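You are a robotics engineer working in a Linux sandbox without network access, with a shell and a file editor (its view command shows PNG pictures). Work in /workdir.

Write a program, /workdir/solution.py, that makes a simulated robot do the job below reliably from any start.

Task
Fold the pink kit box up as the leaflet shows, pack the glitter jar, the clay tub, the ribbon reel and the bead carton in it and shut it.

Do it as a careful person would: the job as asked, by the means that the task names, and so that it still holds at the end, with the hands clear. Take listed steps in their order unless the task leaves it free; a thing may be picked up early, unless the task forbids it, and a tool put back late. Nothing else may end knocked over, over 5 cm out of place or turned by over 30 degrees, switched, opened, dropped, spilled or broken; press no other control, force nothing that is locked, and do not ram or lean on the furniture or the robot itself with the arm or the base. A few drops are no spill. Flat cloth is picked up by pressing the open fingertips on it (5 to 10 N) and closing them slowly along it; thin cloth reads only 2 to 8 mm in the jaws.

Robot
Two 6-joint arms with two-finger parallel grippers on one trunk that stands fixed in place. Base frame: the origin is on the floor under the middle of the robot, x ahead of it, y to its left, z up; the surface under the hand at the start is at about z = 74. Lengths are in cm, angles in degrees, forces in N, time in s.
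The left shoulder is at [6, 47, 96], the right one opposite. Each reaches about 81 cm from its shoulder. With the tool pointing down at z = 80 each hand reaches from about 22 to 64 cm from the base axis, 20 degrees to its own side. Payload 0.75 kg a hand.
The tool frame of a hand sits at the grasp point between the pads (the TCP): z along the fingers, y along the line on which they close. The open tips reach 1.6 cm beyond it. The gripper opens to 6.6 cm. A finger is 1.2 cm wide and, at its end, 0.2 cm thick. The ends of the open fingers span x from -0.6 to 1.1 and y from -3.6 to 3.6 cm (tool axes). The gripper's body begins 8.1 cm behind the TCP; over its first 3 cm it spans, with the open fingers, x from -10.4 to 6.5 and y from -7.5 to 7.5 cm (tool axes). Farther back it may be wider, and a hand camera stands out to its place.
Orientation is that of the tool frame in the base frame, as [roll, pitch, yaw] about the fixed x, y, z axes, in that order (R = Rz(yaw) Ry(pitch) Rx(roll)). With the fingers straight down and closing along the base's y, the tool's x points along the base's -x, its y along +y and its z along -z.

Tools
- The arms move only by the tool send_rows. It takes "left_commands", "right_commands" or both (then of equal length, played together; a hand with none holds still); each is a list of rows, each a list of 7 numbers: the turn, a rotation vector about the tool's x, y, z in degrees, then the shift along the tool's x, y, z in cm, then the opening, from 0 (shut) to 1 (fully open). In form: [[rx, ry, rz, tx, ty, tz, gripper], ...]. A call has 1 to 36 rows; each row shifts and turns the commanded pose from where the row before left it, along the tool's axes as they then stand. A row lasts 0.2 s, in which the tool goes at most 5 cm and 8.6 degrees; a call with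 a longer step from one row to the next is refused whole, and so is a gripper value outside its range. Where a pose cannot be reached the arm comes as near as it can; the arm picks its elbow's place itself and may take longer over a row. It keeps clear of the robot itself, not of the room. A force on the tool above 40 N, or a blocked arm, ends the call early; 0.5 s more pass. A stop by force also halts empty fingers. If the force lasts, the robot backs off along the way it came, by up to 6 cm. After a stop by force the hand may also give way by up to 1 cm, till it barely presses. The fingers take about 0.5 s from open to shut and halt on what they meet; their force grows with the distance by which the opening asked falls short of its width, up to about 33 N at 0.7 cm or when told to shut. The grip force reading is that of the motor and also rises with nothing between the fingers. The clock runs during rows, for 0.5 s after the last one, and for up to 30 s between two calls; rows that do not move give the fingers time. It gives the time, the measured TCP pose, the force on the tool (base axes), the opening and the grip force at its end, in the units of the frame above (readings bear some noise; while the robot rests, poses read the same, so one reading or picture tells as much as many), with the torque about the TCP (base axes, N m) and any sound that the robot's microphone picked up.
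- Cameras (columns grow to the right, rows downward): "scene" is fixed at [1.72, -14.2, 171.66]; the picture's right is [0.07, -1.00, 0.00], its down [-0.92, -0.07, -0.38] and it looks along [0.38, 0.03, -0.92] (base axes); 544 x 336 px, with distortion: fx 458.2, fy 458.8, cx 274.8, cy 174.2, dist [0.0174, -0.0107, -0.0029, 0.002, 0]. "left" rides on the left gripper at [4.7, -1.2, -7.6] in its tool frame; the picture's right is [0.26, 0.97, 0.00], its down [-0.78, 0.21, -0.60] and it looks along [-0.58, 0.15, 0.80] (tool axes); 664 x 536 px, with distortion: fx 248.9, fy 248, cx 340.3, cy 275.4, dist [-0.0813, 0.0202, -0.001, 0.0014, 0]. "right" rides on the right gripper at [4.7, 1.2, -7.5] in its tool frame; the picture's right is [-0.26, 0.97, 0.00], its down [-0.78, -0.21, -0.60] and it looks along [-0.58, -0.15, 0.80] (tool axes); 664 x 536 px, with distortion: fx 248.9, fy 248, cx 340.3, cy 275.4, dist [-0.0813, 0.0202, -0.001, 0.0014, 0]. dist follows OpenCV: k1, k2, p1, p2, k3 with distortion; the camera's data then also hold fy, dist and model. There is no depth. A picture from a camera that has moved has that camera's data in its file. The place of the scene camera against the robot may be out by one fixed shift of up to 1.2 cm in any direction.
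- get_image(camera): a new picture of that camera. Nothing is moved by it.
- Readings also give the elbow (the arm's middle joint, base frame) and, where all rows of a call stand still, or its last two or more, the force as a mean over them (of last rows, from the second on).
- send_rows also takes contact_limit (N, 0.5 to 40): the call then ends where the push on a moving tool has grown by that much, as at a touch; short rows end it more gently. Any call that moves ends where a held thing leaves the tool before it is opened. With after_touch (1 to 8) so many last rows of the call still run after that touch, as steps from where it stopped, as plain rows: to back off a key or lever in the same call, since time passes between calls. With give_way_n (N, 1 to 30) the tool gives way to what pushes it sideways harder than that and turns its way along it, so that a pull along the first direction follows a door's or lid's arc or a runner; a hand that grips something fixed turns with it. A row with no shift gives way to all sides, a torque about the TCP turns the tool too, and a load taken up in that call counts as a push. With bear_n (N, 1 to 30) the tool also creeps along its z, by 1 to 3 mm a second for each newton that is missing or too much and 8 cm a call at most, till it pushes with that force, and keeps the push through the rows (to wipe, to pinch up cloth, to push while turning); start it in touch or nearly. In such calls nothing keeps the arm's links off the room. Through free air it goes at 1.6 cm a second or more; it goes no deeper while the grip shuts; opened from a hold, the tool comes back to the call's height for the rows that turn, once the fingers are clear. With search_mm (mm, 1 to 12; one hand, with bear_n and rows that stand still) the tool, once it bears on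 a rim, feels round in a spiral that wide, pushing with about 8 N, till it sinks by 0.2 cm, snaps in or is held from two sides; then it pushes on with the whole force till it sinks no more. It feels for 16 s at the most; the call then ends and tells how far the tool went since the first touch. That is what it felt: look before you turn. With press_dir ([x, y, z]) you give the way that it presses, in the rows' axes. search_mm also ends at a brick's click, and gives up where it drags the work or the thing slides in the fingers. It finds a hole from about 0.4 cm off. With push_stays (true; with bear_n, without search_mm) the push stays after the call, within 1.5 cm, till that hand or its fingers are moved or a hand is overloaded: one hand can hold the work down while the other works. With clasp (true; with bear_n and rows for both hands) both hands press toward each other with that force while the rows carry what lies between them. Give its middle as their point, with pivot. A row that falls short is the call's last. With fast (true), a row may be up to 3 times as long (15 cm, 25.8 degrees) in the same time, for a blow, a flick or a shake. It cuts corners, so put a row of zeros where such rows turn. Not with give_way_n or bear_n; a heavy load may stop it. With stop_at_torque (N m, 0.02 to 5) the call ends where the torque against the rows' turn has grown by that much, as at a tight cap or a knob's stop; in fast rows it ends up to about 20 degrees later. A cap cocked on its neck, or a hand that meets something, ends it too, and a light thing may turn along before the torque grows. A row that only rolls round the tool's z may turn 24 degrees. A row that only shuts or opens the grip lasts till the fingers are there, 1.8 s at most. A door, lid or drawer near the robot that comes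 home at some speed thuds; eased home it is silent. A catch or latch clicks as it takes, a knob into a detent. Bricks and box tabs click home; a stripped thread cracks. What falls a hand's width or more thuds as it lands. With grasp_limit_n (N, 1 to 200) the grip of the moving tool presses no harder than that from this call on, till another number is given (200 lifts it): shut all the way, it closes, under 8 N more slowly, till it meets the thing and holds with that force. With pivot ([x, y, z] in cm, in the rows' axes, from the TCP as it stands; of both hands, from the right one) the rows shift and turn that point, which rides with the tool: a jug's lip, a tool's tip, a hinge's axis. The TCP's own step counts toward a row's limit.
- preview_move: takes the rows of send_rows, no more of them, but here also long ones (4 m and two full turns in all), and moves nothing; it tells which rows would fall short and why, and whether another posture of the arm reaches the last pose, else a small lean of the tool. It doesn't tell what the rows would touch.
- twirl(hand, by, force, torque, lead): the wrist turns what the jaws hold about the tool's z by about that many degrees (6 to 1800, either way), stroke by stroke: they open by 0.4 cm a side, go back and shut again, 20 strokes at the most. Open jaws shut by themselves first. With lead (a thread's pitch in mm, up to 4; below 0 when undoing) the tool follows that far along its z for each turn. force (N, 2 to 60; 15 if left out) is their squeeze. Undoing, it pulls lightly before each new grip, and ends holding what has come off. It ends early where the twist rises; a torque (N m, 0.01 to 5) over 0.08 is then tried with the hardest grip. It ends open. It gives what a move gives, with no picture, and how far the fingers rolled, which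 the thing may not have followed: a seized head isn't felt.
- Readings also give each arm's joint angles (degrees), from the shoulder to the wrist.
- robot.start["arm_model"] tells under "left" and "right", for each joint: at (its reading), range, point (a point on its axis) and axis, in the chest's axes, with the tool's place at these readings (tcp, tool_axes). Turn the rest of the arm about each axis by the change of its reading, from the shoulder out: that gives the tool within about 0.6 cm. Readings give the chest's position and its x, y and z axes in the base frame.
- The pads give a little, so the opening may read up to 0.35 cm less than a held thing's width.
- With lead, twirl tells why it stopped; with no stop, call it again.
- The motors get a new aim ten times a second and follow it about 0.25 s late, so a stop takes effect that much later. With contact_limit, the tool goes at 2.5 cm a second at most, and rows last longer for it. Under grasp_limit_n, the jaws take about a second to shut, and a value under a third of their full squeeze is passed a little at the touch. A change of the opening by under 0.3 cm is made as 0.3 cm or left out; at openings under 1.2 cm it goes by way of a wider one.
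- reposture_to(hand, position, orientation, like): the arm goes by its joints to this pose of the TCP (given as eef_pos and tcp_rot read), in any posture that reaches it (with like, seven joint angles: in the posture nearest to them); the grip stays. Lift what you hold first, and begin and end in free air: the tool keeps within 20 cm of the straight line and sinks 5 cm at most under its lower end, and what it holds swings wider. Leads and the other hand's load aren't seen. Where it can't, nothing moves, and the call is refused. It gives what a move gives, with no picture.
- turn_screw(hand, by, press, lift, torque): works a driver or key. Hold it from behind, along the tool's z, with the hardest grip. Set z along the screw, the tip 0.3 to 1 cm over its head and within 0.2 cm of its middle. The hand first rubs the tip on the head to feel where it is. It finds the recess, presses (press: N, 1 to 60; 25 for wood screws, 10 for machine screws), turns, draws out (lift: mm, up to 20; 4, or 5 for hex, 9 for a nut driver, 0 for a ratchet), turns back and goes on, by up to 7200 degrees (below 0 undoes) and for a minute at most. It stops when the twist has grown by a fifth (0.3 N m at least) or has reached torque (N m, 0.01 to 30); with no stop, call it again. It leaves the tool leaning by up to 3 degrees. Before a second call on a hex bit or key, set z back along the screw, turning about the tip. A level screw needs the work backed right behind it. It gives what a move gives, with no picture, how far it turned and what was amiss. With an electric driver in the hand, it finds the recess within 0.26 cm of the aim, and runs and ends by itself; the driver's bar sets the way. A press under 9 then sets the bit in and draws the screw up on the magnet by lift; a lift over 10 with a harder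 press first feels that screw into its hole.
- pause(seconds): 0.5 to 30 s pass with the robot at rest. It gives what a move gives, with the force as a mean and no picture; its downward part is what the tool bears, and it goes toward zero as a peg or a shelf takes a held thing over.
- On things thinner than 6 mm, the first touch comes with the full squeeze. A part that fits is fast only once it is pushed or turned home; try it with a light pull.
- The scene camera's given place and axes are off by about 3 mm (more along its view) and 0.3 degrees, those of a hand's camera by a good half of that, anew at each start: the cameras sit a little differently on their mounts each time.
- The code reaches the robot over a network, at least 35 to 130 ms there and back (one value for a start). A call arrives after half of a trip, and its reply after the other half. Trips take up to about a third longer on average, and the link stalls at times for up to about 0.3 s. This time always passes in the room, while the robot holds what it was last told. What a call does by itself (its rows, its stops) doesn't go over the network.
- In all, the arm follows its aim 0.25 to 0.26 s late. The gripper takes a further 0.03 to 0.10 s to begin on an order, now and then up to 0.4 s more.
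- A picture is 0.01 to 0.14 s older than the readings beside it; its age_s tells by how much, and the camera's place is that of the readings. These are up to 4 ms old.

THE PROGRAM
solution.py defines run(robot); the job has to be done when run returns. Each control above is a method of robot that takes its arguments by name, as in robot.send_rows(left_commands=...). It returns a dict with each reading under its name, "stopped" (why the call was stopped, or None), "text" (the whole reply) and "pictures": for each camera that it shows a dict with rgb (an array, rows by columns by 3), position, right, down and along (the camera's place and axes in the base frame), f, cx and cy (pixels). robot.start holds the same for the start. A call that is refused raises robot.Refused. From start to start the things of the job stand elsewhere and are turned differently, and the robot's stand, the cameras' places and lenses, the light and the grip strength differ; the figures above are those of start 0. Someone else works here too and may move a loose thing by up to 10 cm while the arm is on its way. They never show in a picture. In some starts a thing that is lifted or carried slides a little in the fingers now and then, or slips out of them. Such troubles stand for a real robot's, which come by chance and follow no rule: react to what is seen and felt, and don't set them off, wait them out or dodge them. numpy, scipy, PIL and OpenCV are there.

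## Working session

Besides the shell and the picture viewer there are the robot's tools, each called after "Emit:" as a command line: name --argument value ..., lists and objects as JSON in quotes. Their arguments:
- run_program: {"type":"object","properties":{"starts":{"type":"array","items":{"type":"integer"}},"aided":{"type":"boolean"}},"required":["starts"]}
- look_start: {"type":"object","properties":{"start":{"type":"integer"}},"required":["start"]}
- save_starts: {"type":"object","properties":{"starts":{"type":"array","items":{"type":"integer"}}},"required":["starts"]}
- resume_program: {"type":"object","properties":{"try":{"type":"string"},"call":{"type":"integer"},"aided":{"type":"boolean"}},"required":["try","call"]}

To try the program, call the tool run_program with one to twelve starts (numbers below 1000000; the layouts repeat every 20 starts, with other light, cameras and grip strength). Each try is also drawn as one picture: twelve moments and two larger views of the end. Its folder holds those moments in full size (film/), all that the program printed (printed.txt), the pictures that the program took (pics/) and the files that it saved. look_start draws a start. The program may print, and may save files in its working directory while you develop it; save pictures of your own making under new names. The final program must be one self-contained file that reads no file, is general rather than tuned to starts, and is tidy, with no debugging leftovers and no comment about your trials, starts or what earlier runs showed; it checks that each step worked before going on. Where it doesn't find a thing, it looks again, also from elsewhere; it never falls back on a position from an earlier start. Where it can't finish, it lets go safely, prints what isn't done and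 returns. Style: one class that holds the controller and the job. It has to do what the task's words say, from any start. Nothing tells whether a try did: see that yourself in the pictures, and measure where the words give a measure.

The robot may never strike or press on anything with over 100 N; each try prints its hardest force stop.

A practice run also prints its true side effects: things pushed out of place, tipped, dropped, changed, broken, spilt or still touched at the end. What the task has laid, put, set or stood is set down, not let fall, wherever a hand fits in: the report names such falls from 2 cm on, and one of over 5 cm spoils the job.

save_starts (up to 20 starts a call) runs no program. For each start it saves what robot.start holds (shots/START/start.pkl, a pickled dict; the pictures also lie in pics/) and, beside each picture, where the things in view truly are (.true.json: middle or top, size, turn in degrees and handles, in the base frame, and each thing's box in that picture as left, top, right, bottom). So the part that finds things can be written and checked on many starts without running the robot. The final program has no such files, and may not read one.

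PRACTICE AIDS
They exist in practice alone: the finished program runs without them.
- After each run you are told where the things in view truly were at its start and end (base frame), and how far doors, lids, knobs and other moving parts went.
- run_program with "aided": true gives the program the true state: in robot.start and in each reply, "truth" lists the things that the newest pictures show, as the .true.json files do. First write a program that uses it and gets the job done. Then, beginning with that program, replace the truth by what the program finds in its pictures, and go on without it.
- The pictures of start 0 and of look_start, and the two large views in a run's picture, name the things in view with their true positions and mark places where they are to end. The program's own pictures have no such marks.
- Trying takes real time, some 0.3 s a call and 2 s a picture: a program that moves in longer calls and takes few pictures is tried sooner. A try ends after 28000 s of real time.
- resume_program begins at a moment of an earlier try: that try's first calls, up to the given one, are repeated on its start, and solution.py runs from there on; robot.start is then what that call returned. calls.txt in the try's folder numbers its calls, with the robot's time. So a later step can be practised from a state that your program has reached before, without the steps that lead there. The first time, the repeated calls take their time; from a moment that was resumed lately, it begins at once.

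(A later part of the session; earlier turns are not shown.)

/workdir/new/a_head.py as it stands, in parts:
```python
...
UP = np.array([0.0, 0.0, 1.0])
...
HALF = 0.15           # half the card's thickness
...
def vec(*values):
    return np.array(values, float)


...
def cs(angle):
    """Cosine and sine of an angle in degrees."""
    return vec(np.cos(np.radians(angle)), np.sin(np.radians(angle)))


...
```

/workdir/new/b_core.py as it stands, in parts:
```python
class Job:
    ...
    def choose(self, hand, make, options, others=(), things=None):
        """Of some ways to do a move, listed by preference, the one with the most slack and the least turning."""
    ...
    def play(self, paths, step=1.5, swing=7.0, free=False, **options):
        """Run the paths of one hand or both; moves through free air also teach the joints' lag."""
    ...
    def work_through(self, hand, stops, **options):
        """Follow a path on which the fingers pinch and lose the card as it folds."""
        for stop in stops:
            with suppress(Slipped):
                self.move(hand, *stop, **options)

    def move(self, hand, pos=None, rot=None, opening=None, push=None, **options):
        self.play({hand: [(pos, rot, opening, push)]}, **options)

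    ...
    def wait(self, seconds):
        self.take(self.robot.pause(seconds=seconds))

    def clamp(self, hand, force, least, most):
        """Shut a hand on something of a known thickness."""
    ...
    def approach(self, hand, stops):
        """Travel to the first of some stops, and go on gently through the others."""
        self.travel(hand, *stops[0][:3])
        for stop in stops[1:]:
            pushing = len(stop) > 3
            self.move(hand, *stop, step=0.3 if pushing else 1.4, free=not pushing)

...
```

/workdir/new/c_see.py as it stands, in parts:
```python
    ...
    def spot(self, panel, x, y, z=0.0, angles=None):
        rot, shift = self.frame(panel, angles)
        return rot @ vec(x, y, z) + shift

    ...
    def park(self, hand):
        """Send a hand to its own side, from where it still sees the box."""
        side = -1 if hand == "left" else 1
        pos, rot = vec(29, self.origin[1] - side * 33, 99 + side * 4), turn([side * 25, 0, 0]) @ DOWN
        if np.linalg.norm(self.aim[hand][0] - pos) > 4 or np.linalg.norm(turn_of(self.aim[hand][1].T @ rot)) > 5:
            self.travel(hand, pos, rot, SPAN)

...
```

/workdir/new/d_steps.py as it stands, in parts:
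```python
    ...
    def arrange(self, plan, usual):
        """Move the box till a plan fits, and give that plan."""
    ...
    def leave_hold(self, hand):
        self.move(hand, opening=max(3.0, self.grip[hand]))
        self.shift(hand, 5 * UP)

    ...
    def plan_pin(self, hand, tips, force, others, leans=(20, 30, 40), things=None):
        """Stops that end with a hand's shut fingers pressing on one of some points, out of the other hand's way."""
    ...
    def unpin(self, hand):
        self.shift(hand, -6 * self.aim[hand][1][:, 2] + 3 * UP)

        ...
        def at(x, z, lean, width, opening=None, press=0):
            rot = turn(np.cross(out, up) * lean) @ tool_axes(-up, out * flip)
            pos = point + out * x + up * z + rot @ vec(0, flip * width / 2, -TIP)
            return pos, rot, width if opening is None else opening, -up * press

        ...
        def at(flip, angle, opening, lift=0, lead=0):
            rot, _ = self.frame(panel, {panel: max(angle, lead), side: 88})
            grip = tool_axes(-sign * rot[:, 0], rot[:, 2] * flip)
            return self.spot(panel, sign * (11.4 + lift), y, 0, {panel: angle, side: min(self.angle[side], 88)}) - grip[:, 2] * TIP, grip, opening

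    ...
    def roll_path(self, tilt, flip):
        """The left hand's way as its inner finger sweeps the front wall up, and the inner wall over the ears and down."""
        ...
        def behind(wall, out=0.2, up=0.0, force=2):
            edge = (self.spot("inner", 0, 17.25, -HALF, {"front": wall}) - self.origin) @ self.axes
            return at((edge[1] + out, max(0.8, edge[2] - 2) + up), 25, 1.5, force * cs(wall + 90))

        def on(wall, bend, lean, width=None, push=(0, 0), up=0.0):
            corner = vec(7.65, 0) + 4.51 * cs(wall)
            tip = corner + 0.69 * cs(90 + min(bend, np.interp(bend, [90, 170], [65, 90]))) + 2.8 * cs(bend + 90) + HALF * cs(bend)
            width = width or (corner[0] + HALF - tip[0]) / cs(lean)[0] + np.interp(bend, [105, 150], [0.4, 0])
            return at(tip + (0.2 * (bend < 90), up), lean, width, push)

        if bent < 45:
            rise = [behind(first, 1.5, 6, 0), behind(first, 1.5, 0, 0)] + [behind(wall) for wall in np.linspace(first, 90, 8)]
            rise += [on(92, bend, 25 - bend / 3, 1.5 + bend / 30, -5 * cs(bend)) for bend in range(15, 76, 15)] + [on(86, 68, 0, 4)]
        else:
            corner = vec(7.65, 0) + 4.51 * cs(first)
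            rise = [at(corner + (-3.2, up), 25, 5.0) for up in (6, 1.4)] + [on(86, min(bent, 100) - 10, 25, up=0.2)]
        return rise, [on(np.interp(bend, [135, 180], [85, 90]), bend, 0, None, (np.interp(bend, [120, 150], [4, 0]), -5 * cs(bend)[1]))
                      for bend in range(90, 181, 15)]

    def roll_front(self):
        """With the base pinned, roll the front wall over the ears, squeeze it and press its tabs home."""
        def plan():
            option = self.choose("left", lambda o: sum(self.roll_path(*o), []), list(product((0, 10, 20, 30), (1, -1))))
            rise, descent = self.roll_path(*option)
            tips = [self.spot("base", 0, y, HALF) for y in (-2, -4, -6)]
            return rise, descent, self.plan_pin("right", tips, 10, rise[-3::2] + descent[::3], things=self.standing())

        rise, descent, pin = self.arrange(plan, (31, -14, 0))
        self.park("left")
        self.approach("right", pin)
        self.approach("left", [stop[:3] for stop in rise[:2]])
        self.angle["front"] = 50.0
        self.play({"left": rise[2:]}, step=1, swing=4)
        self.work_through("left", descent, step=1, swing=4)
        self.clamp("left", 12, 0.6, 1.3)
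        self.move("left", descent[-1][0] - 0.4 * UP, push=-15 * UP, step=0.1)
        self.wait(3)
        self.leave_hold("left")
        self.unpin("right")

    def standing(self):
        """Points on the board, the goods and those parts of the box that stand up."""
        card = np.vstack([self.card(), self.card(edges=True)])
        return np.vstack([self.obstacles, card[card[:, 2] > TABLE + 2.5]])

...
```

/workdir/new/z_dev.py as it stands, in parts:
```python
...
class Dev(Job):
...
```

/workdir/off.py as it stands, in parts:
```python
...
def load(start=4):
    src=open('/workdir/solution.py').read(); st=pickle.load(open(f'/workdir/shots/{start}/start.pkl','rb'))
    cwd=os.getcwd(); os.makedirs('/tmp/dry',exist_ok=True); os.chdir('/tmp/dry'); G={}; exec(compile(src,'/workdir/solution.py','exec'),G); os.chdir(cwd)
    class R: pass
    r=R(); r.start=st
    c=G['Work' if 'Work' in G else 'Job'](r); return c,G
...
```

```bash
cd /workdir; cut -c1-230 runs/031_start4/log.txt | head -60; echo; cut -c1-250 runs/030_start4/log.txt | grep TRIAL | tail -14
```

```text
LOOK  RS=88 RFE=90 FW=90 IW=112 WT=68 RBE=89 LS=88 LFE=90 RW=4? LBE=88 | box [31.2, -13.8, 74.1] yaw 0.0 tilt 0
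#211 t=421.2 l at [31.55 -6.38 78.25] err [0.17 0.07 0.  ] [-0.2  1.6 -0.6] F [1.3, 1.2, 5.5] w 0.84 25.0 
       RS=88 RFE=90 FW=90 IW=109 WT=72 RBE=89 LS=88 LFE=90 RW=4? LBE=88 | box [31.2, -13.8, 74.1] yaw 0.0 tilt 0
TRIAL push12 RS=88 RFE=90 FW=90 IW=109 WT=72 RBE=89 LS=88 LFE=90 RW=4? LBE=88 | box [31.2, -13.8, 74.1] yaw 0.0 tilt 0 [31.55 -6.38 78.25] [1.3 1.2 5.5] 0.84 25.0 []
#212 t=422.7 l at [31.41 -6.41 78.18] err [ 0.03  0.04 -0.07] [ 2.  -7.   3.6] F [-5.6, -0.1, 7.6] w 0.95 13.5 
       RS=88 RFE=90 FW=90 IW=109 WT=72 RBE=89 LS=88 LFE=90 RW=4? LBE=88 | box [31.2, -13.8, 74.1] yaw 0.0 tilt 0
TRIAL lim12 RS=88 RFE=90 FW=90 IW=109 WT=72 RBE=89 LS=88 LFE=90 RW=4? LBE=88 | box [31.2, -13.8, 74.1] yaw 0.0 tilt 0 [31.41 -6.41 78.18] [-5.6 -0.1  7.6] 0.95 13.5 []
#213 t=423.9 l at [31.58 -6.4  77.85] err [0.2  0.05 0.01] [-0.7  2.2 -0.1] F [5.2, -5.0, 16.4] w 0.92 13.6 ['heard: click, click']
       RS=89 RFE=90 FW=90 IW=101 WT=80 RBE=89 LS=89 LFE=90 RW=4? LBE=88 | box [31.2, -13.8, 74.1] yaw 0.0 tilt 0
TRIAL push15 RS=89 RFE=90 FW=90 IW=101 WT=80 RBE=89 LS=89 LFE=90 RW=4? LBE=88 | box [31.2, -13.8, 74.1] yaw 0.0 tilt 0 [31.58 -6.4  77.85] [ 5.2 -5.  16.4] 0.92 13.6 ['heard: click, click']
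#214 t=424.9 l at [31.44 -6.37 77.36] err [ 0.06  0.08 -0.49] [ 1.7 -6.7  4.4] F [-3.1, -4.2, 5.7] w 1.01 7.8 
       RS=89 RFE=90 FW=90 IW=100 WT=80 RBE=89 LS=89 LFE=90 RW=4? LBE=88 | box [31.2, -13.8, 74.1] yaw 0.0 tilt 0
TRIAL lim6 RS=89 RFE=90 FW=90 IW=100 WT=80 RBE=89 LS=89 LFE=90 RW=4? LBE=88 | box [31.2, -13.8, 74.1] yaw 0.0 tilt 0 [31.44 -6.37 77.36] [-3.1 -4.2  5.7] 1.01 7.8 []
#215 t=426.4 l at [30.92 -6.36 76.17] err [-0.46  0.09 -1.27] [-0.2  2.9 -0.3] F [2.2, -4.3, 6.5] w 0.92 5.8 
       RS=89 RFE=90 FW=90 IW=100 WT=81 RBE=89 LS=89 LFE=90 RW=4? LBE=88 | box [31.2, -13.8, 74.1] yaw 0.0 tilt 0
TRIAL push15 RS=89 RFE=90 FW=90 IW=100 WT=81 RBE=89 LS=89 LFE=90 RW=4? LBE=88 | box [31.2, -13.8, 74.1] yaw 0.0 tilt 0 [30.92 -6.36 76.17] [ 2.2 -4.3  6.5] 0.92 5.8 []
#216 t=427.4 l at [30.65 -6.33 76.22] err [-0.73  0.12 -1.22] [ 2.7 -5.9  1.8] F [-2.2, -12.9, 1.9] w 0.87 32.8 
       RS=89 RFE=90 FW=90 IW=100 WT=80 RBE=89 LS=89 LFE=90 RW=4? LBE=88 | box [31.2, -13.7, 74.1] yaw 1.0 tilt 0
TRIAL lim200 RS=89 RFE=90 FW=90 IW=100 WT=80 RBE=89 LS=89 LFE=90 RW=4? LBE=88 | box [31.2, -13.7, 74.1] yaw 1.0 tilt 0 [30.65 -6.33 76.22] [ -2.2 -12.9   1.9] 0.87 32.8 []
#217 PIC right sq RS=89 RFE=90 FW=90 IW=100 WT=80 RBE=89 LS=89 LFE=90 RW=4? LBE=88 | box [31.2, -13.7, 74.1] yaw 1.0 tilt 0
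#218 t=428.5 l at [31.31 -6.13 76.67] err [-0.07  0.32 -0.78] [ 1.1  1.3 -0.9] F [-0.6, 2.4, -1.0] w 1.48 0.9 
       RS=89 RFE=90 FW=90 IW=99 WT=80 RBE=89 LS=89 LFE=90 RW=4? LBE=88 | box [31.2, -13.7, 74.1] yaw 1.0 tilt 0
TRIAL open RS=89 RFE=90 FW=90 IW=99 WT=80 RBE=89 LS=89 LFE=90 RW=4? LBE=88 | box [31.2, -13.7, 74.1] yaw 1.0 tilt 0 [31.31 -6.13 76.67] [-0.6  2.4 -1. ] 1.48 0.9 []
#219 t=429.5 l at [33.7  -5.4  76.94] err [ 2.32  1.05 -0.51] [ 2.  -8.7  5.8] F [3.3, -9.6, -3.1] w 3.0 0.9 
       RS=89 RFE=90 FW=90 IW=99 WT=80 RBE=89 LS=89 LFE=90 RW=4? LBE=88 | box [31.2, -13.7, 74.1] yaw 1.0 tilt 0
TRIAL open RS=89 RFE=90 FW=90 IW=99 WT=80 RBE=89 LS=89 LFE=90 RW=4? LBE=88 | box [31.2, -13.7, 74.1] yaw 1.0 tilt 0 [33.7  -5.4  76.94] [ 3.3 -9.6 -3.1] 3.0 0.9 []
#220 t=430.9 l at [31.02 -4.22 83.09] err [-0.36  0.23 -1.36] [ 1.2  1.8 -0.9] F [4.0, -9.3, -3.3] w 2.97 0.0 
       RS=89 RFE=90 FW=90 IW=100 WT=79 RBE=89 LS=89 LFE=90 RW=4? LBE=88 | box [30.5, -13.1, 74.1] yaw 5.0 tilt 0
LOOK rolled RS=89 RFE=90 FW=90 IW=100 WT=79 RBE=89 LS=89 LFE=90 RW=4? LBE=88 | box [30.5, -13.1, 74.1] yaw 5.0 tilt 0
#221 PIC right rolled RS=89 RFE=90 FW=90 IW=100 WT=79 RBE=89 LS=89 LFE=90 RW=4? LBE=88 | box [30.5, -13.1, 74.1] yaw 5.0 tilt 0

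TRIAL   chose left (1, 10) room 0.1 ease 8
TRIAL roll RS=83 RFE=89 FW=81 IW=5 WT=7 RBE=89 LS=80 LFE=90 RW=4? LBE=88 | box [31.0, -13.9, 74.1] yaw 0.0 tilt 0 [ 1.4   0.85 -0.12] [-2.7  7.9  2.4] 1.48
TRIAL roll RS=82 RFE=108 FW=92 IW=13 WT=54 RBE=89 LS=80 LFE=105 RW=4? LBE=88 | box [31.0, -13.8, 74.1] yaw 0.0 tilt 0 [1.86 0.52 0.58] [-4.2  9.3  5.4] 4.06
TRIAL roll RS=82 RFE=102 FW=92 IW=10 WT=60 RBE=89 LS=81 LFE=105 RW=4? LBE=88 | box [31.0, -13.8, 74.1] yaw 0.0 tilt 0 [ 1.21  0.2  -0.2 ] [ 4.5 -8.9  3.4] 4.09
TRIAL roll RS=83 RFE=102 FW=92 IW=28 WT=56 RBE=89 LS=83 LFE=106 RW=4? LBE=88 | box [31.0, -13.8, 74.1] yaw 1.0 tilt 0 [1.34 0.52 0.4 ] [-2.  13.  13.4] 3.98
TRIAL roll RS=84 RFE=102 FW=92 IW=36 WT=56 RBE=89 LS=84 LFE=106 RW=4? LBE=88 | box [31.0, -13.8, 74.1] yaw 1.0 tilt 0 [1.51 0.16 1.09] [-7.8  8.5 14.1] 3.98
TRIAL roll RS=85 RFE=102 FW=91 IW=39 WT=58 RBE=89 LS=85 LFE=106 RW=4? LBE=88 | box [31.0, -13.8, 74.1] yaw 1.0 tilt 0 [1.26 0.13 1.35] [ 1.3  3.1 22.1] 3.47
TRIAL roll RS=90 RFE=90 FW=88 IW=43 WT=97 RBE=89 LS=90 LFE=90 RW=4? LBE=88 | box [31.0, -13.8, 74.1] yaw 1.0 tilt 0 [1.67 0.15 0.3 ] [-1.4 -7.8  3.6] 3.14
TRIAL roll RS=90 RFE=90 FW=88 IW=54 WT=97 RBE=89 LS=90 LFE=90 RW=4? LBE=88 | box [31.0, -13.8, 74.1] yaw 1.0 tilt 0 [0.95 0.16 0.13] [1.8 1.5 3.5] 2.41
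TRIAL roll RS=90 RFE=90 FW=89 IW=63 WT=96 RBE=89 LS=90 LFE=90 RW=4? LBE=88 | box [31.1, -13.8, 74.1] yaw 0.0 tilt 0 [ 0.82 -0.07  0.49] [-4.2 -6.4  6. ] 1.96
TRIAL roll RS=88 RFE=90 FW=89 IW=88 WT=79 RBE=89 LS=88 LFE=90 RW=4? LBE=88 | box [31.1, -13.8, 74.1] yaw 0.0 tilt 0 [ 1.   -0.01  0.71] [ 5.1 -7.8  7.6] 1.4
TRIAL squeezed RS=88 RFE=90 FW=90 IW=112 WT=68 RBE=89 LS=88 LFE=90 RW=4? LBE=88 | box [31.2, -13.8, 74.1] yaw 0.0 tilt 0 0.87 []
```

```bash
cd /workdir; python3 - <<'E'
import re
p='new/d_steps.py'; s=open(p).read()
a=s.index("        def on(wall, bend, lean"); b=s.index("    def standing(self):")
s=s[:a]+'''        def on(wall, bend, lean, width=None, push=(0, 0), up=0.0):
            corner, depth = vec(7.65, 0) + 4.51 * cs(wall), np.interp(bend, [90, 150], [2.9, 3.6])
            tip = corner + 0.69 * cs(90 + min(bend, np.interp(bend, [90, 170], [65, 90]))) + depth * cs(bend + 90) + HALF * cs(bend)
            width = width or (corner[0] + HALF - tip[0]) / cs(lean)[0] + np.interp(bend, [105, 150], [0.4, 0])
            return at(tip + (0.2 * (bend < 90), up), lean, width, push)

        def squeezed(width, lean, opening, press=0):
            pos, rot, _, push = at((7.8 - width, 1.1 + width * cs(lean)[1]), lean, width, (0, -press))
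            return pos, rot, opening, push

        if bent < 45:
            rise = [behind(first, 1.5, 6, 0), behind(first, 1.5, 0, 0)] + [behind(wall) for wall in np.linspace(first, 90, 8)]
            rise += [on(92, bend, 25 - bend / 3, 1.5 + bend / 30, -5 * cs(bend)) for bend in range(15, 76, 15)] + [on(86, 68, 0, 4)]
        else:
            corner = vec(7.65, 0) + 4.51 * cs(first)
            rise = [at(corner + (-3.2, up), 25, 5.0) for up in (6, 1.4)] + [on(86, min(bent, 100) - 10, 25, up=0.2)]
        descent = [on(np.interp(bend, [135, 150], [85, 88]), bend, 0, None, (np.interp(bend, [120, 150], [4, 0]), -5 * cs(bend)[1]))
                   for bend in range(90, 151, 15)]
        return rise, descent, [squeezed(2.4, 0, 2.4, 4), squeezed(1.5, 8, 0.9), squeezed(0.9, 0, 0.0)]

    def roll_front(self):
        """With the base pinned, roll the front wall over the ears, squeeze it and press its tabs home.

        The hand rocks as it squeezes, which lifts the tabs over the base on the way to their slots.
        """
        def plan():
            option = self.choose("left", lambda o: sum(self.roll_path(*o), []), list(product((0, 10, 20, 30), (1, -1))))
            rise, descent, squeeze = self.roll_path(*option)
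            tips = [self.spot("base", 0, y, HALF) for y in (-2, -4, -6)]
            return rise, descent, squeeze, self.plan_pin("right", tips, 10, rise[-3::2] + descent[::2], things=self.standing())

        rise, descent, squeeze, pin = self.arrange(plan, (31, -14, 0))
        self.park("left")
        self.approach("right", pin)
        self.approach("left", [stop[:3] for stop in rise[:2]])
        self.angle["front"] = 50.0
        self.play({"left": rise[2:]}, step=1, swing=4)
        self.work_through("left", descent, step=1, swing=4)
        for _ in range(3):
            self.work_through("left", squeeze, step=0.2, swing=2, grasp_limit_n=25)
            if self.width("left") < 1.2:
                break
        self.clamp("left", 12, 0.6, 1.3)
        self.move("left", squeeze[-1][0] - 0.4 * UP, push=-15 * UP, step=0.1)
        self.wait(3)
        self.leave_hold("left")
        self.unpin("right")

'''+s[b:]
open(p,'w').write(s)
E
cat > e.py <<'E'
TRIES['lock the front wall']=2
Dev.fine=('roll_front',)
E
./mk e.py; cat dry.py | head -50
```

```text
# kinematic dry run: perfect belief, no pictures
import pickle,sys,os,time,numpy as np
from scipy.spatial.transform import Rotation as Rot
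sys.path.insert(0,'/workdir'); import tr
src=open('/workdir/solution.py').read()
for st in map(int,sys.argv[1:]):
    os.chdir('/workdir'); start=pickle.load(open(f'shots/{st}/start.pkl','rb')); T=tr.things(st)
    os.makedirs(f'/tmp/dry/{st}',exist_ok=True); os.chdir(f'/tmp/dry/{st}'); G={}; exec(compile(src,'/workdir/solution.py','exec'),G); vec=G['vec']
    class R:
        Refused=Exception
        def __init__(s):
            s.start=start; s.r=dict(start); s.J=G['Job'](s); s.q=dict(s.J.motor); s.r['stopped']=None; s.r['text']=''
        def send_rows(s,**k):
            s.r=dict(s.r); n=0
            for h in ('left','right'):
                if h+'_commands' not in k: continue
                p=np.array(s.r[h+'_eef_pos'],float); M=G['from_rpy'](s.r[h+'_tcp_rot']); n=len(k[h+'_commands'])
                for row in k[h+'_commands']:
                    p=p+M@np.array(row[3:6]); M=M@G['turn'](row[:3]); s.q[h]=s.J.inverse(h,p,M,s.q[h])[0]
                s.r[h+'_eef_pos']=p; s.r[h+'_tcp_rot']=Rot.from_matrix(M).as_euler('xyz',degrees=True); s.r[h+'_width']=3.86 if abs(row[6]*6.6-3.1)<1e-6 else row[6]*6.6
                s.r[h+'_joint angles']=np.insert(s.q[h],2,0)
            s.r['clock']+=n*.2+.5
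            return s.r
        def pause(s,seconds): return s.r
    D=G['Dev']; b=T['pink kit box']
    def look(s,loose=None,guesses=(),*a):
        if guesses and 'front' in guesses[0] and getattr(s,'rolled',0): s.angle.update(guesses[0]); s.rolled=0
        return True
    rf=D.roll_front
    def roll(s): rf(s); s.rolled=1
    D.roll_front=roll
    cy=D.carry
    def carry(s,n): p=s.slot_for(n); cy(s,n); s.goods[n]=(p,0.)
    D.carry=carry
    def cal(s):
        for h in G['HANDS']: s.lag[h]*=0
        V={c:s.view_of(c,p) for c,p in start['pictures'].items()}; s.put((*b['centre'][:2],(b['yaw']+360)%360-180))
        s.fit([V['right']],1e-3,{},(3,5),(30,24,16,10,6,4,3,3)); s.find_leaflet([V['right']])
        s.goods={n:(vec(*T[n]['centre'][:2],74.9),T[n]['yaw']) for n in G['GOODS']}
        c=np.mean([f for f,y in s.goods.values()],0); s.board=G['cv2'].boxPoints((tuple(c[:2]),(17,20),T['clay tub']['yaw'])); s.obstacles=s.things_around(G['GOODS'])
        s.nearest=min(s.origin[0],max(s.origin[0]-11,29)); G['say']('CAL',s.where(),s.leaflet)
        for h in ('right','left'):
            s.park(G['HANDS'][h=='left'])
            for p in s.calibration_poses(h): s.travel(h,*p)
        s.survey()
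    D.calibrate=cal; D.look=look; D.clamp=lambda s,h,*a:s.move(h,opening=0); D.snap=lambda s,c:None; D.spot_good=lambda s,v,n:s.goods[n]
    t=time.time(); G['run'](R()); G['LOG'].close()
    print('==',st,'%.0fs'%(time.time()-t)); os.system("grep -v '^#' log.txt | uniq | cut -c1-150 | tail -${N:-14}")
```

Emit:
resume_program --try "046_start4" --call 305 --aided true

```text
start 4: the program crashed; ended at 708 s after 0 calls; force stops 0; side effects: none; picture: runs/047_start4/film.png
truly, at the start (base frame, cm): pink kit box middle [35.5, -13.9, 74.1], turned -180.0 degrees; glitter jar middle [39.1, 19.3, 76.5], turned -94.0 degrees; pink kit box inside top [35.5, -14.1, 74.3], turned -180.0 degrees; clay tub middle [38.5, 11.3, 76.4], turned -94.0 degrees; ribbon reel middle [29.1, 20.0, 75.9], turned -94.0 degrees; bead carton middle [28.5, 12.1, 76.0], turned -94.0 degrees; kit goods board middle [33.8, 15.7, 74.4], turned -94.0 degrees; pink kit box right side middle [24.6, -14.0, 74.1], turned to 0.0 degrees (shut 90.0, open 0.0); pink kit box right front ear middle [24.5, -3.8, 74.1], turned to -0.0 degrees (shut 90.0, open 0.0); pink kit box front wall middle [35.4, -4.0, 74.1], turned to -0.0 degrees (shut 90.0, open 0.0); pink kit box inner wall middle [35.4, 1.2, 74.1], turned to 0.0 degrees (shut 90.0, open 0.0); pink kit box wall top middle [35.4, -1.4, 74.1], turned to -0.0 degrees (shut 90.0, open 0.0); pink kit box right back ear middle [24.6, -23.8, 74.1], turned to 0.0 degrees (shut 90.0, open 0.0); pink kit box back wall middle [35.5, -23.8, 74.1], turned to -0.0 degrees (shut 90.0, open 0.0); pink kit box left side middle [46.4, -13.8, 74.1], turned to 0.0 degrees (shut 90.0, open 0.0); pink kit box left front ear middle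 [46.3, -3.6, 74.1], turned to -0.0 degrees (shut 90.0, open 0.0)
truly, at the end (base frame, cm): pink kit box middle [30.6, -15.5, 74.2], turned 163.0 degrees; glitter jar middle [39.1, 19.3, 76.5], turned -94.0 degrees; pink kit box inside top [30.5, -15.7, 74.3], turned 163.0 degrees; clay tub middle [38.5, 11.3, 76.4], turned -94.0 degrees; ribbon reel middle [29.1, 20.0, 75.9], turned -94.0 degrees; bead carton middle [28.5, 12.1, 76.0], turned -94.0 degrees; pink kit box left back ear middle [34.4, -24.5, 76.6], turned to 86.4 degrees (shut 90.0, open 0.0); pink kit box left side middle [39.0, -18.1, 76.4], turned to 85.5 degrees (shut 90.0, open 0.0); pink kit box right back ear middle [22.4, -20.7, 76.7], turned to 87.2 degrees (shut 90.0, open 0.0); pink kit box back wall middle [27.6, -25.0, 74.2], turned to -0.3 degrees (shut 90.0, open 0.0); kit goods board middle [33.8, 15.7, 74.4], turned -94.0 degrees; pink kit box right side middle [22.2, -12.9, 76.4], turned to 85.2 degrees (shut 90.0, open 0.0); pink kit box left front ear middle [38.6, -10.1, 76.6], turned to 85.7 degrees (shut 90.0, open 0.0); pink kit box right front ear middle [27.1, -6.7, 76.6], turned to 88.6 degrees (shut 90.0, open 0.0); pink kit box lid middle [24.8, -34.0, 74.2], turned to -0.1 degrees (shut 90.0, open 0.0); pink kit box front wall middle [33.5, -6.2, 75.1], turned to 25.6 degrees (shut 90.0, open 0.0)
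truly, parts that move: pink kit box right side turns from 90 (shut) to 0 (open) degrees: 0 at the start, 0 to 143.3 on the way, 85.2 at the end; pink kit box right front ear turns from 90 (shut) to 0 (open) degrees: -0 at the start, -20.4 to 151.7 on the way, 88.6 at the end; pink kit box front wall turns from 90 (shut) to 0 (open) degrees: -0 at the start, -4.8 to 51.1 on the way, 25.6 at the end; pink kit box inner wall turns from 90 (shut) to 0 (open) degrees: 0 at the start, 0 to 3 on the way, 0.1 at the end; pink kit box wall top turns from 90 (shut) to 0 (open) degrees: -0 at the start, -0 to 2 on the way, 0.3 at the end; pink kit box right back ear turns from 90 (shut) to 0 (open) degrees: 0 at the start, -20.3 to 148.2 on the way, 87.2 at the end; pink kit box back wall turns from 90 (shut) to 0 (open) degrees: -0 at the start, -1.7 to 13.4 on the way, -0.3 at the end; pink kit box left side turns from 90 (shut) to 0 (open) degrees: 0 at the start, 0 to 144.2 on the way, 85.5 at the end
Traceback (most recent call last):
  File "solution.py", line 1697, in run
    m=mark(robot.start); A=[(np.abs(x[2]-m).sum(),f,n,x) for f in sorted(glob.glob('/workdir/runs/*/states.pkl'))[-40:] for n,x in pickle.load(open(f,'rb')).items() if len(x)>2]
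                                    ~^^^
KeyError: 2
```

```bash
cd /workdir; for d in runs/0[0-3]* runs/04[0-5]*; do [ -f $d/states.pkl ] && mv $d/states.pkl $d/states_old.pkl; done; ls runs/*/states.pkl; ./mk e.py; python3 -c "
import pickle
for f in ('runs/046_start4/states.pkl','runs/046_start3/states.pkl'):
    d=pickle.load(open(f,'rb')); print(f,list(d)[-4:],len(list(d.values())[-1]))
"
```

```text
runs/046_start3/states.pkl
runs/046_start4/states.pkl
runs/046_start4/states.pkl [276, 295, 305, 343] 3
runs/046_start3/states.pkl [302, 326, 345, 383] 3
```

Emit:
resume_program --try "046_start4" --call 305 --aided true

```text
start 4: the program ran to its end; ended at 1257 s after 295 calls; force stops 0; side effects: none; picture: runs/048_start4/film.png
truly, at the start (base frame, cm): pink kit box middle [35.5, -13.9, 74.1], turned -180.0 degrees; glitter jar middle [39.1, 19.3, 76.5], turned -94.0 degrees; pink kit box inside top [35.5, -14.1, 74.3], turned -180.0 degrees; clay tub middle [38.5, 11.3, 76.4], turned -94.0 degrees; ribbon reel middle [29.1, 20.0, 75.9], turned -94.0 degrees; bead carton middle [28.5, 12.1, 76.0], turned -94.0 degrees; kit goods board middle [33.8, 15.7, 74.4], turned -94.0 degrees; pink kit box right side middle [24.6, -14.0, 74.1], turned to 0.0 degrees (shut 90.0, open 0.0); pink kit box right front ear middle [24.5, -3.8, 74.1], turned to -0.0 degrees (shut 90.0, open 0.0); pink kit box front wall middle [35.4, -4.0, 74.1], turned to -0.0 degrees (shut 90.0, open 0.0); pink kit box inner wall middle [35.4, 1.2, 74.1], turned to 0.0 degrees (shut 90.0, open 0.0); pink kit box wall top middle [35.4, -1.4, 74.1], turned to -0.0 degrees (shut 90.0, open 0.0); pink kit box right back ear middle [24.6, -23.8, 74.1], turned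 to 0.0 degrees (shut 90.0, open 0.0); pink kit box back wall middle [35.5, -23.8, 74.1], turned to -0.0 degrees (shut 90.0, open 0.0); pink kit box left side middle [46.4, -13.8, 74.1], turned to 0.0 degrees (shut 90.0, open 0.0); pink kit box left front ear middle [46.3, -3.6, 74.1], turned to -0.0 degrees (shut 90.0, open 0.0)
truly, at the end (base frame, cm): pink kit box inside top [33.2, -5.1, 74.3], turned -177.0 degrees; pink kit box lid middle [33.3, -5.6, 78.4], turned to 94.9 degrees (shut 90.0, open 0.0); pink kit box wall top middle [32.8, 2.4, 78.7], turned to 81.9 degrees (shut 90.0, open 0.0); pink kit box left lid wing middle [41.5, -4.9, 76.6], turned to 88.8 degrees (shut 90.0, open 0.0); pink kit box left side middle [41.9, -4.4, 76.4], turned to 89.6 degrees (shut 90.0, open 0.0); pink kit box back wall middle [33.7, -12.7, 76.4], turned to 87.4 degrees (shut 90.0, open 0.0); pink kit box inner wall middle [32.8, 2.1, 76.5], turned to 97.1 degrees (shut 90.0, open 0.0); pink kit box lid flap middle [32.8, 1.6, 76.3], turned to 84.7 degrees (shut 90.0, open 0.0); pink kit box front wall middle [32.7, 2.8, 76.4], turned to 89.4 degrees (shut 90.0, open 0.0); pink kit box right back ear middle [27.5, -12.6, 76.4], turned to 89.4 degrees (shut 90.0, open 0.0); pink kit box right lid wing middle [25.0, -5.9, 76.6], turned to 88.9 degrees (shut 90.0, open 0.0); pink kit box right side middle [24.6, -5.4, 76.4], turned to 89.6 degrees (shut 90.0, open 0.0); kit goods board middle [33.8, 15.7, 74.4], turned -94.0 degrees; leaflet middle [65.4, -17.8, 87.3], turned -89.0 degrees
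truly, parts that move: pink kit box right side turns from 90 (shut) to 0 (open) degrees: 0 at the start, 0 to 90.1 on the way, 89.6 at the end; pink kit box right front ear turns from 90 (shut) to 0 (open) degrees: -0 at the start, -0 to 100.1 on the way, 89.6 at the end; pink kit box front wall turns from 90 (shut) to 0 (open) degrees: -0 at the start, -0 to 91.2 on the way, 89.4 at the end; pink kit box inner wall turns from 90 (shut) to 0 (open) degrees: 0 at the start, 0 to 105.7 on the way, 97.1 at the end; pink kit box wall top turns from 90 (shut) to 0 (open) degrees: -0 at the start, -0 to 97.3 on the way, 81.9 at the end; pink kit box right back ear turns from 90 (shut) to 0 (open) degrees: 0 at the start, 0 to 90.1 on the way, 89.4 at the end; pink kit box back wall turns from 90 (shut) to 0 (open) degrees: -0 at the start, -0.7 to 90.6 on the way, 87.4 at the end; pink kit box left side turns from 90 (shut) to 0 (open) degrees: 0 at the start, 0 to 90.1 on the way, 89.6 at the end
```

```bash
cd /workdir; ./lg 048; W=200 ./lg 048 'roll_front l' | tail -14
```

```text
== 048_start4

FROM 046_start4 305 0.11 #338 click, click #338 click, click #346 FW=86/89 WT=98/80 IW=88/99; P[35 -8 0.] #362 F+=85/90 F-=85/90? WT=98/80 IW=87/99; #390 460,0.65 F+=84/90? F-=84/90? WT=98/81 IW=87/98? BW=41/43 LID=2/0; #409 518,0.66 F+=83/90? F-=83/90? WT=99/82 IW=88/97? BW=40/43 W+=90/89; P[35 -6.5 24 ] #424 473,0.65 F+=83/90? F-=83/90? WT=99/82 IW=88/97?; #442 498,0.66 F+=83/90? F-=84/90? WT=99/82 IW=87/98? BW=36/38 W-=91/90; #461 502,0.66 F+=82/90? F-=83/90? WT=100/82 IW=87/97? BW=39/41 FL=57/58; #483 484,0.63 F+=81/90? F-=83/90? WT=100/82 IW=88/97?; #504 478,0.64 F+=81/90? F-=83/90? WT=100/82 IW=88/97?; #528 477,0.63 F+=80/90? F-=83/90? WT=101/82 IW=88/97?; #551 459,0.63 F+=80/90?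 F-=83/90? WT=100/82 IW=87/97?; P[33.5 -6.5 6 ] #565 526,0.67 F+=80/90? F-=83/90? WT=100/82 IW=86/97?; #600 602,0.62 F+=81/90 F-=83/90? WT=100/82 IW=86/97 BW=87/87 LID=88/95 FL=57/85; 
DONE
#323 roll_front l [31.3 -9.8 81.3] e [-0.51 -0.32 -0.27] [0.1 1.6 0.4] F [-2  9  5] w 4.0 0.4 | F-=98 WT=69 F+=98
#324 roll_front l [31.5 -9.3 81.4] e [-0.5  -0.46 -0.48] [ 0.2  0.3 -0.5] F [  2 -10   1] w 4.0 0.4 | S-=86 F-=92 FW=86 IW=10 WT=75 S+=86 F+=91
#325 roll_front l [32.4 -8.9 80.4] e [ 0.46  0.31 -0.36] [1.1 0.3 0.7] F [-5  5  5] w 4.03 1.0 | S-=89 F-=89 FW=81 IW=12 WT=92 S+=89 F+=89
#326 roll_front l [32.5 -8.9 80.1] e [0.59 0.34 0.14] [0.8 0.1 0.8] F [-2 -1  6] w 4.28 0.6 | S-=90 FW=82 IW=20 WT=90 S+=90
#327 roll_front l [32.6 -8.9 79. ] e [ 0.71  0.41 -0.09] [ 0.8 -0.2  1.1] F [-2 -1  8] w 4.03 2.0 | FW=85 IW=53 WT=80
#328 roll_front l [32.5 -9.1 78.6] e [0.61 0.05 0.43] [ 0.1 -0.   0.9] F [ 0 -3  5] w 3.56 1.0 | FW=86 WT=84 box=(30.7,-15.5,-18.0)
#329 roll_front l [32.4 -9.3 77.7] e [ 0.45 -0.16  0.28] [-0.6 -0.   0.7] F [ 1 -2  6] w 2.8 2.0 | F-=90 FW=89 IW=52 WT=94 F+=90
#330 roll_front l [32.4 -9.2 77.1] e [0. 0. 0.] [0. 0. 0.] F [-1  3  0] w 2.38 2.4 | FW=90 IW=59 WT=97
#331 roll_front l [32.5 -8.8 77.3] e [ 0.41 -0.24  0.22] [-0.9 -0.3  0.1] F [ 4 -8 -1] w 1.96 25.1 | FW=89 IW=67 WT=93
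#332 roll_front l [32.1 -8.7 77.6] e [-0.02 -0.23  0.67] [-1.2  0.4  1.3] F [-2  6  1] w 1.96 24.2 | IW=68 WT=92 BW=1 box=(30.5,-15.2,-16.0) tilt=1
#333 roll_front l [31.9 -8.9 77. ] e [ 0.02  0.3  -0.  ] [0.4 1.  0.6] F [-3 10  3] w 2.27 4.4 | IW=65 WT=94 BW=0 box=(30.4,-15.3,-17.0) tilt=0
#334 roll_front l [32.2 -8.8 76.9] e [ 0.05 -0.27 -0.12] [-0.4 -0.  -0.2] F [ 2 -8  0] w 1.43 16.6 | S-=89 IW=96 WT=74 S+=89 box=(30.3,-15.8,-18.0)
#335 roll_front l [32.  -8.4 77.2] e [-0.11  0.02  0.27] [0.1 0.2 0. ] F [-4  9  1] w 0.84 25.5 | FW=90 IW=106 WT=75 BW=1 box=(30.3,-15.4,-17.0) tilt=1
#338 roll_front l [32.2 -8.5 76.7] e [ 0.04 -0.09  0.16] [-1.1  1.7  1. ] F [ 2  1 17] w 0.9 13.9 heard: click, click | IW=100 WT=81 box=(30.4,-15.6,-17.0)
```

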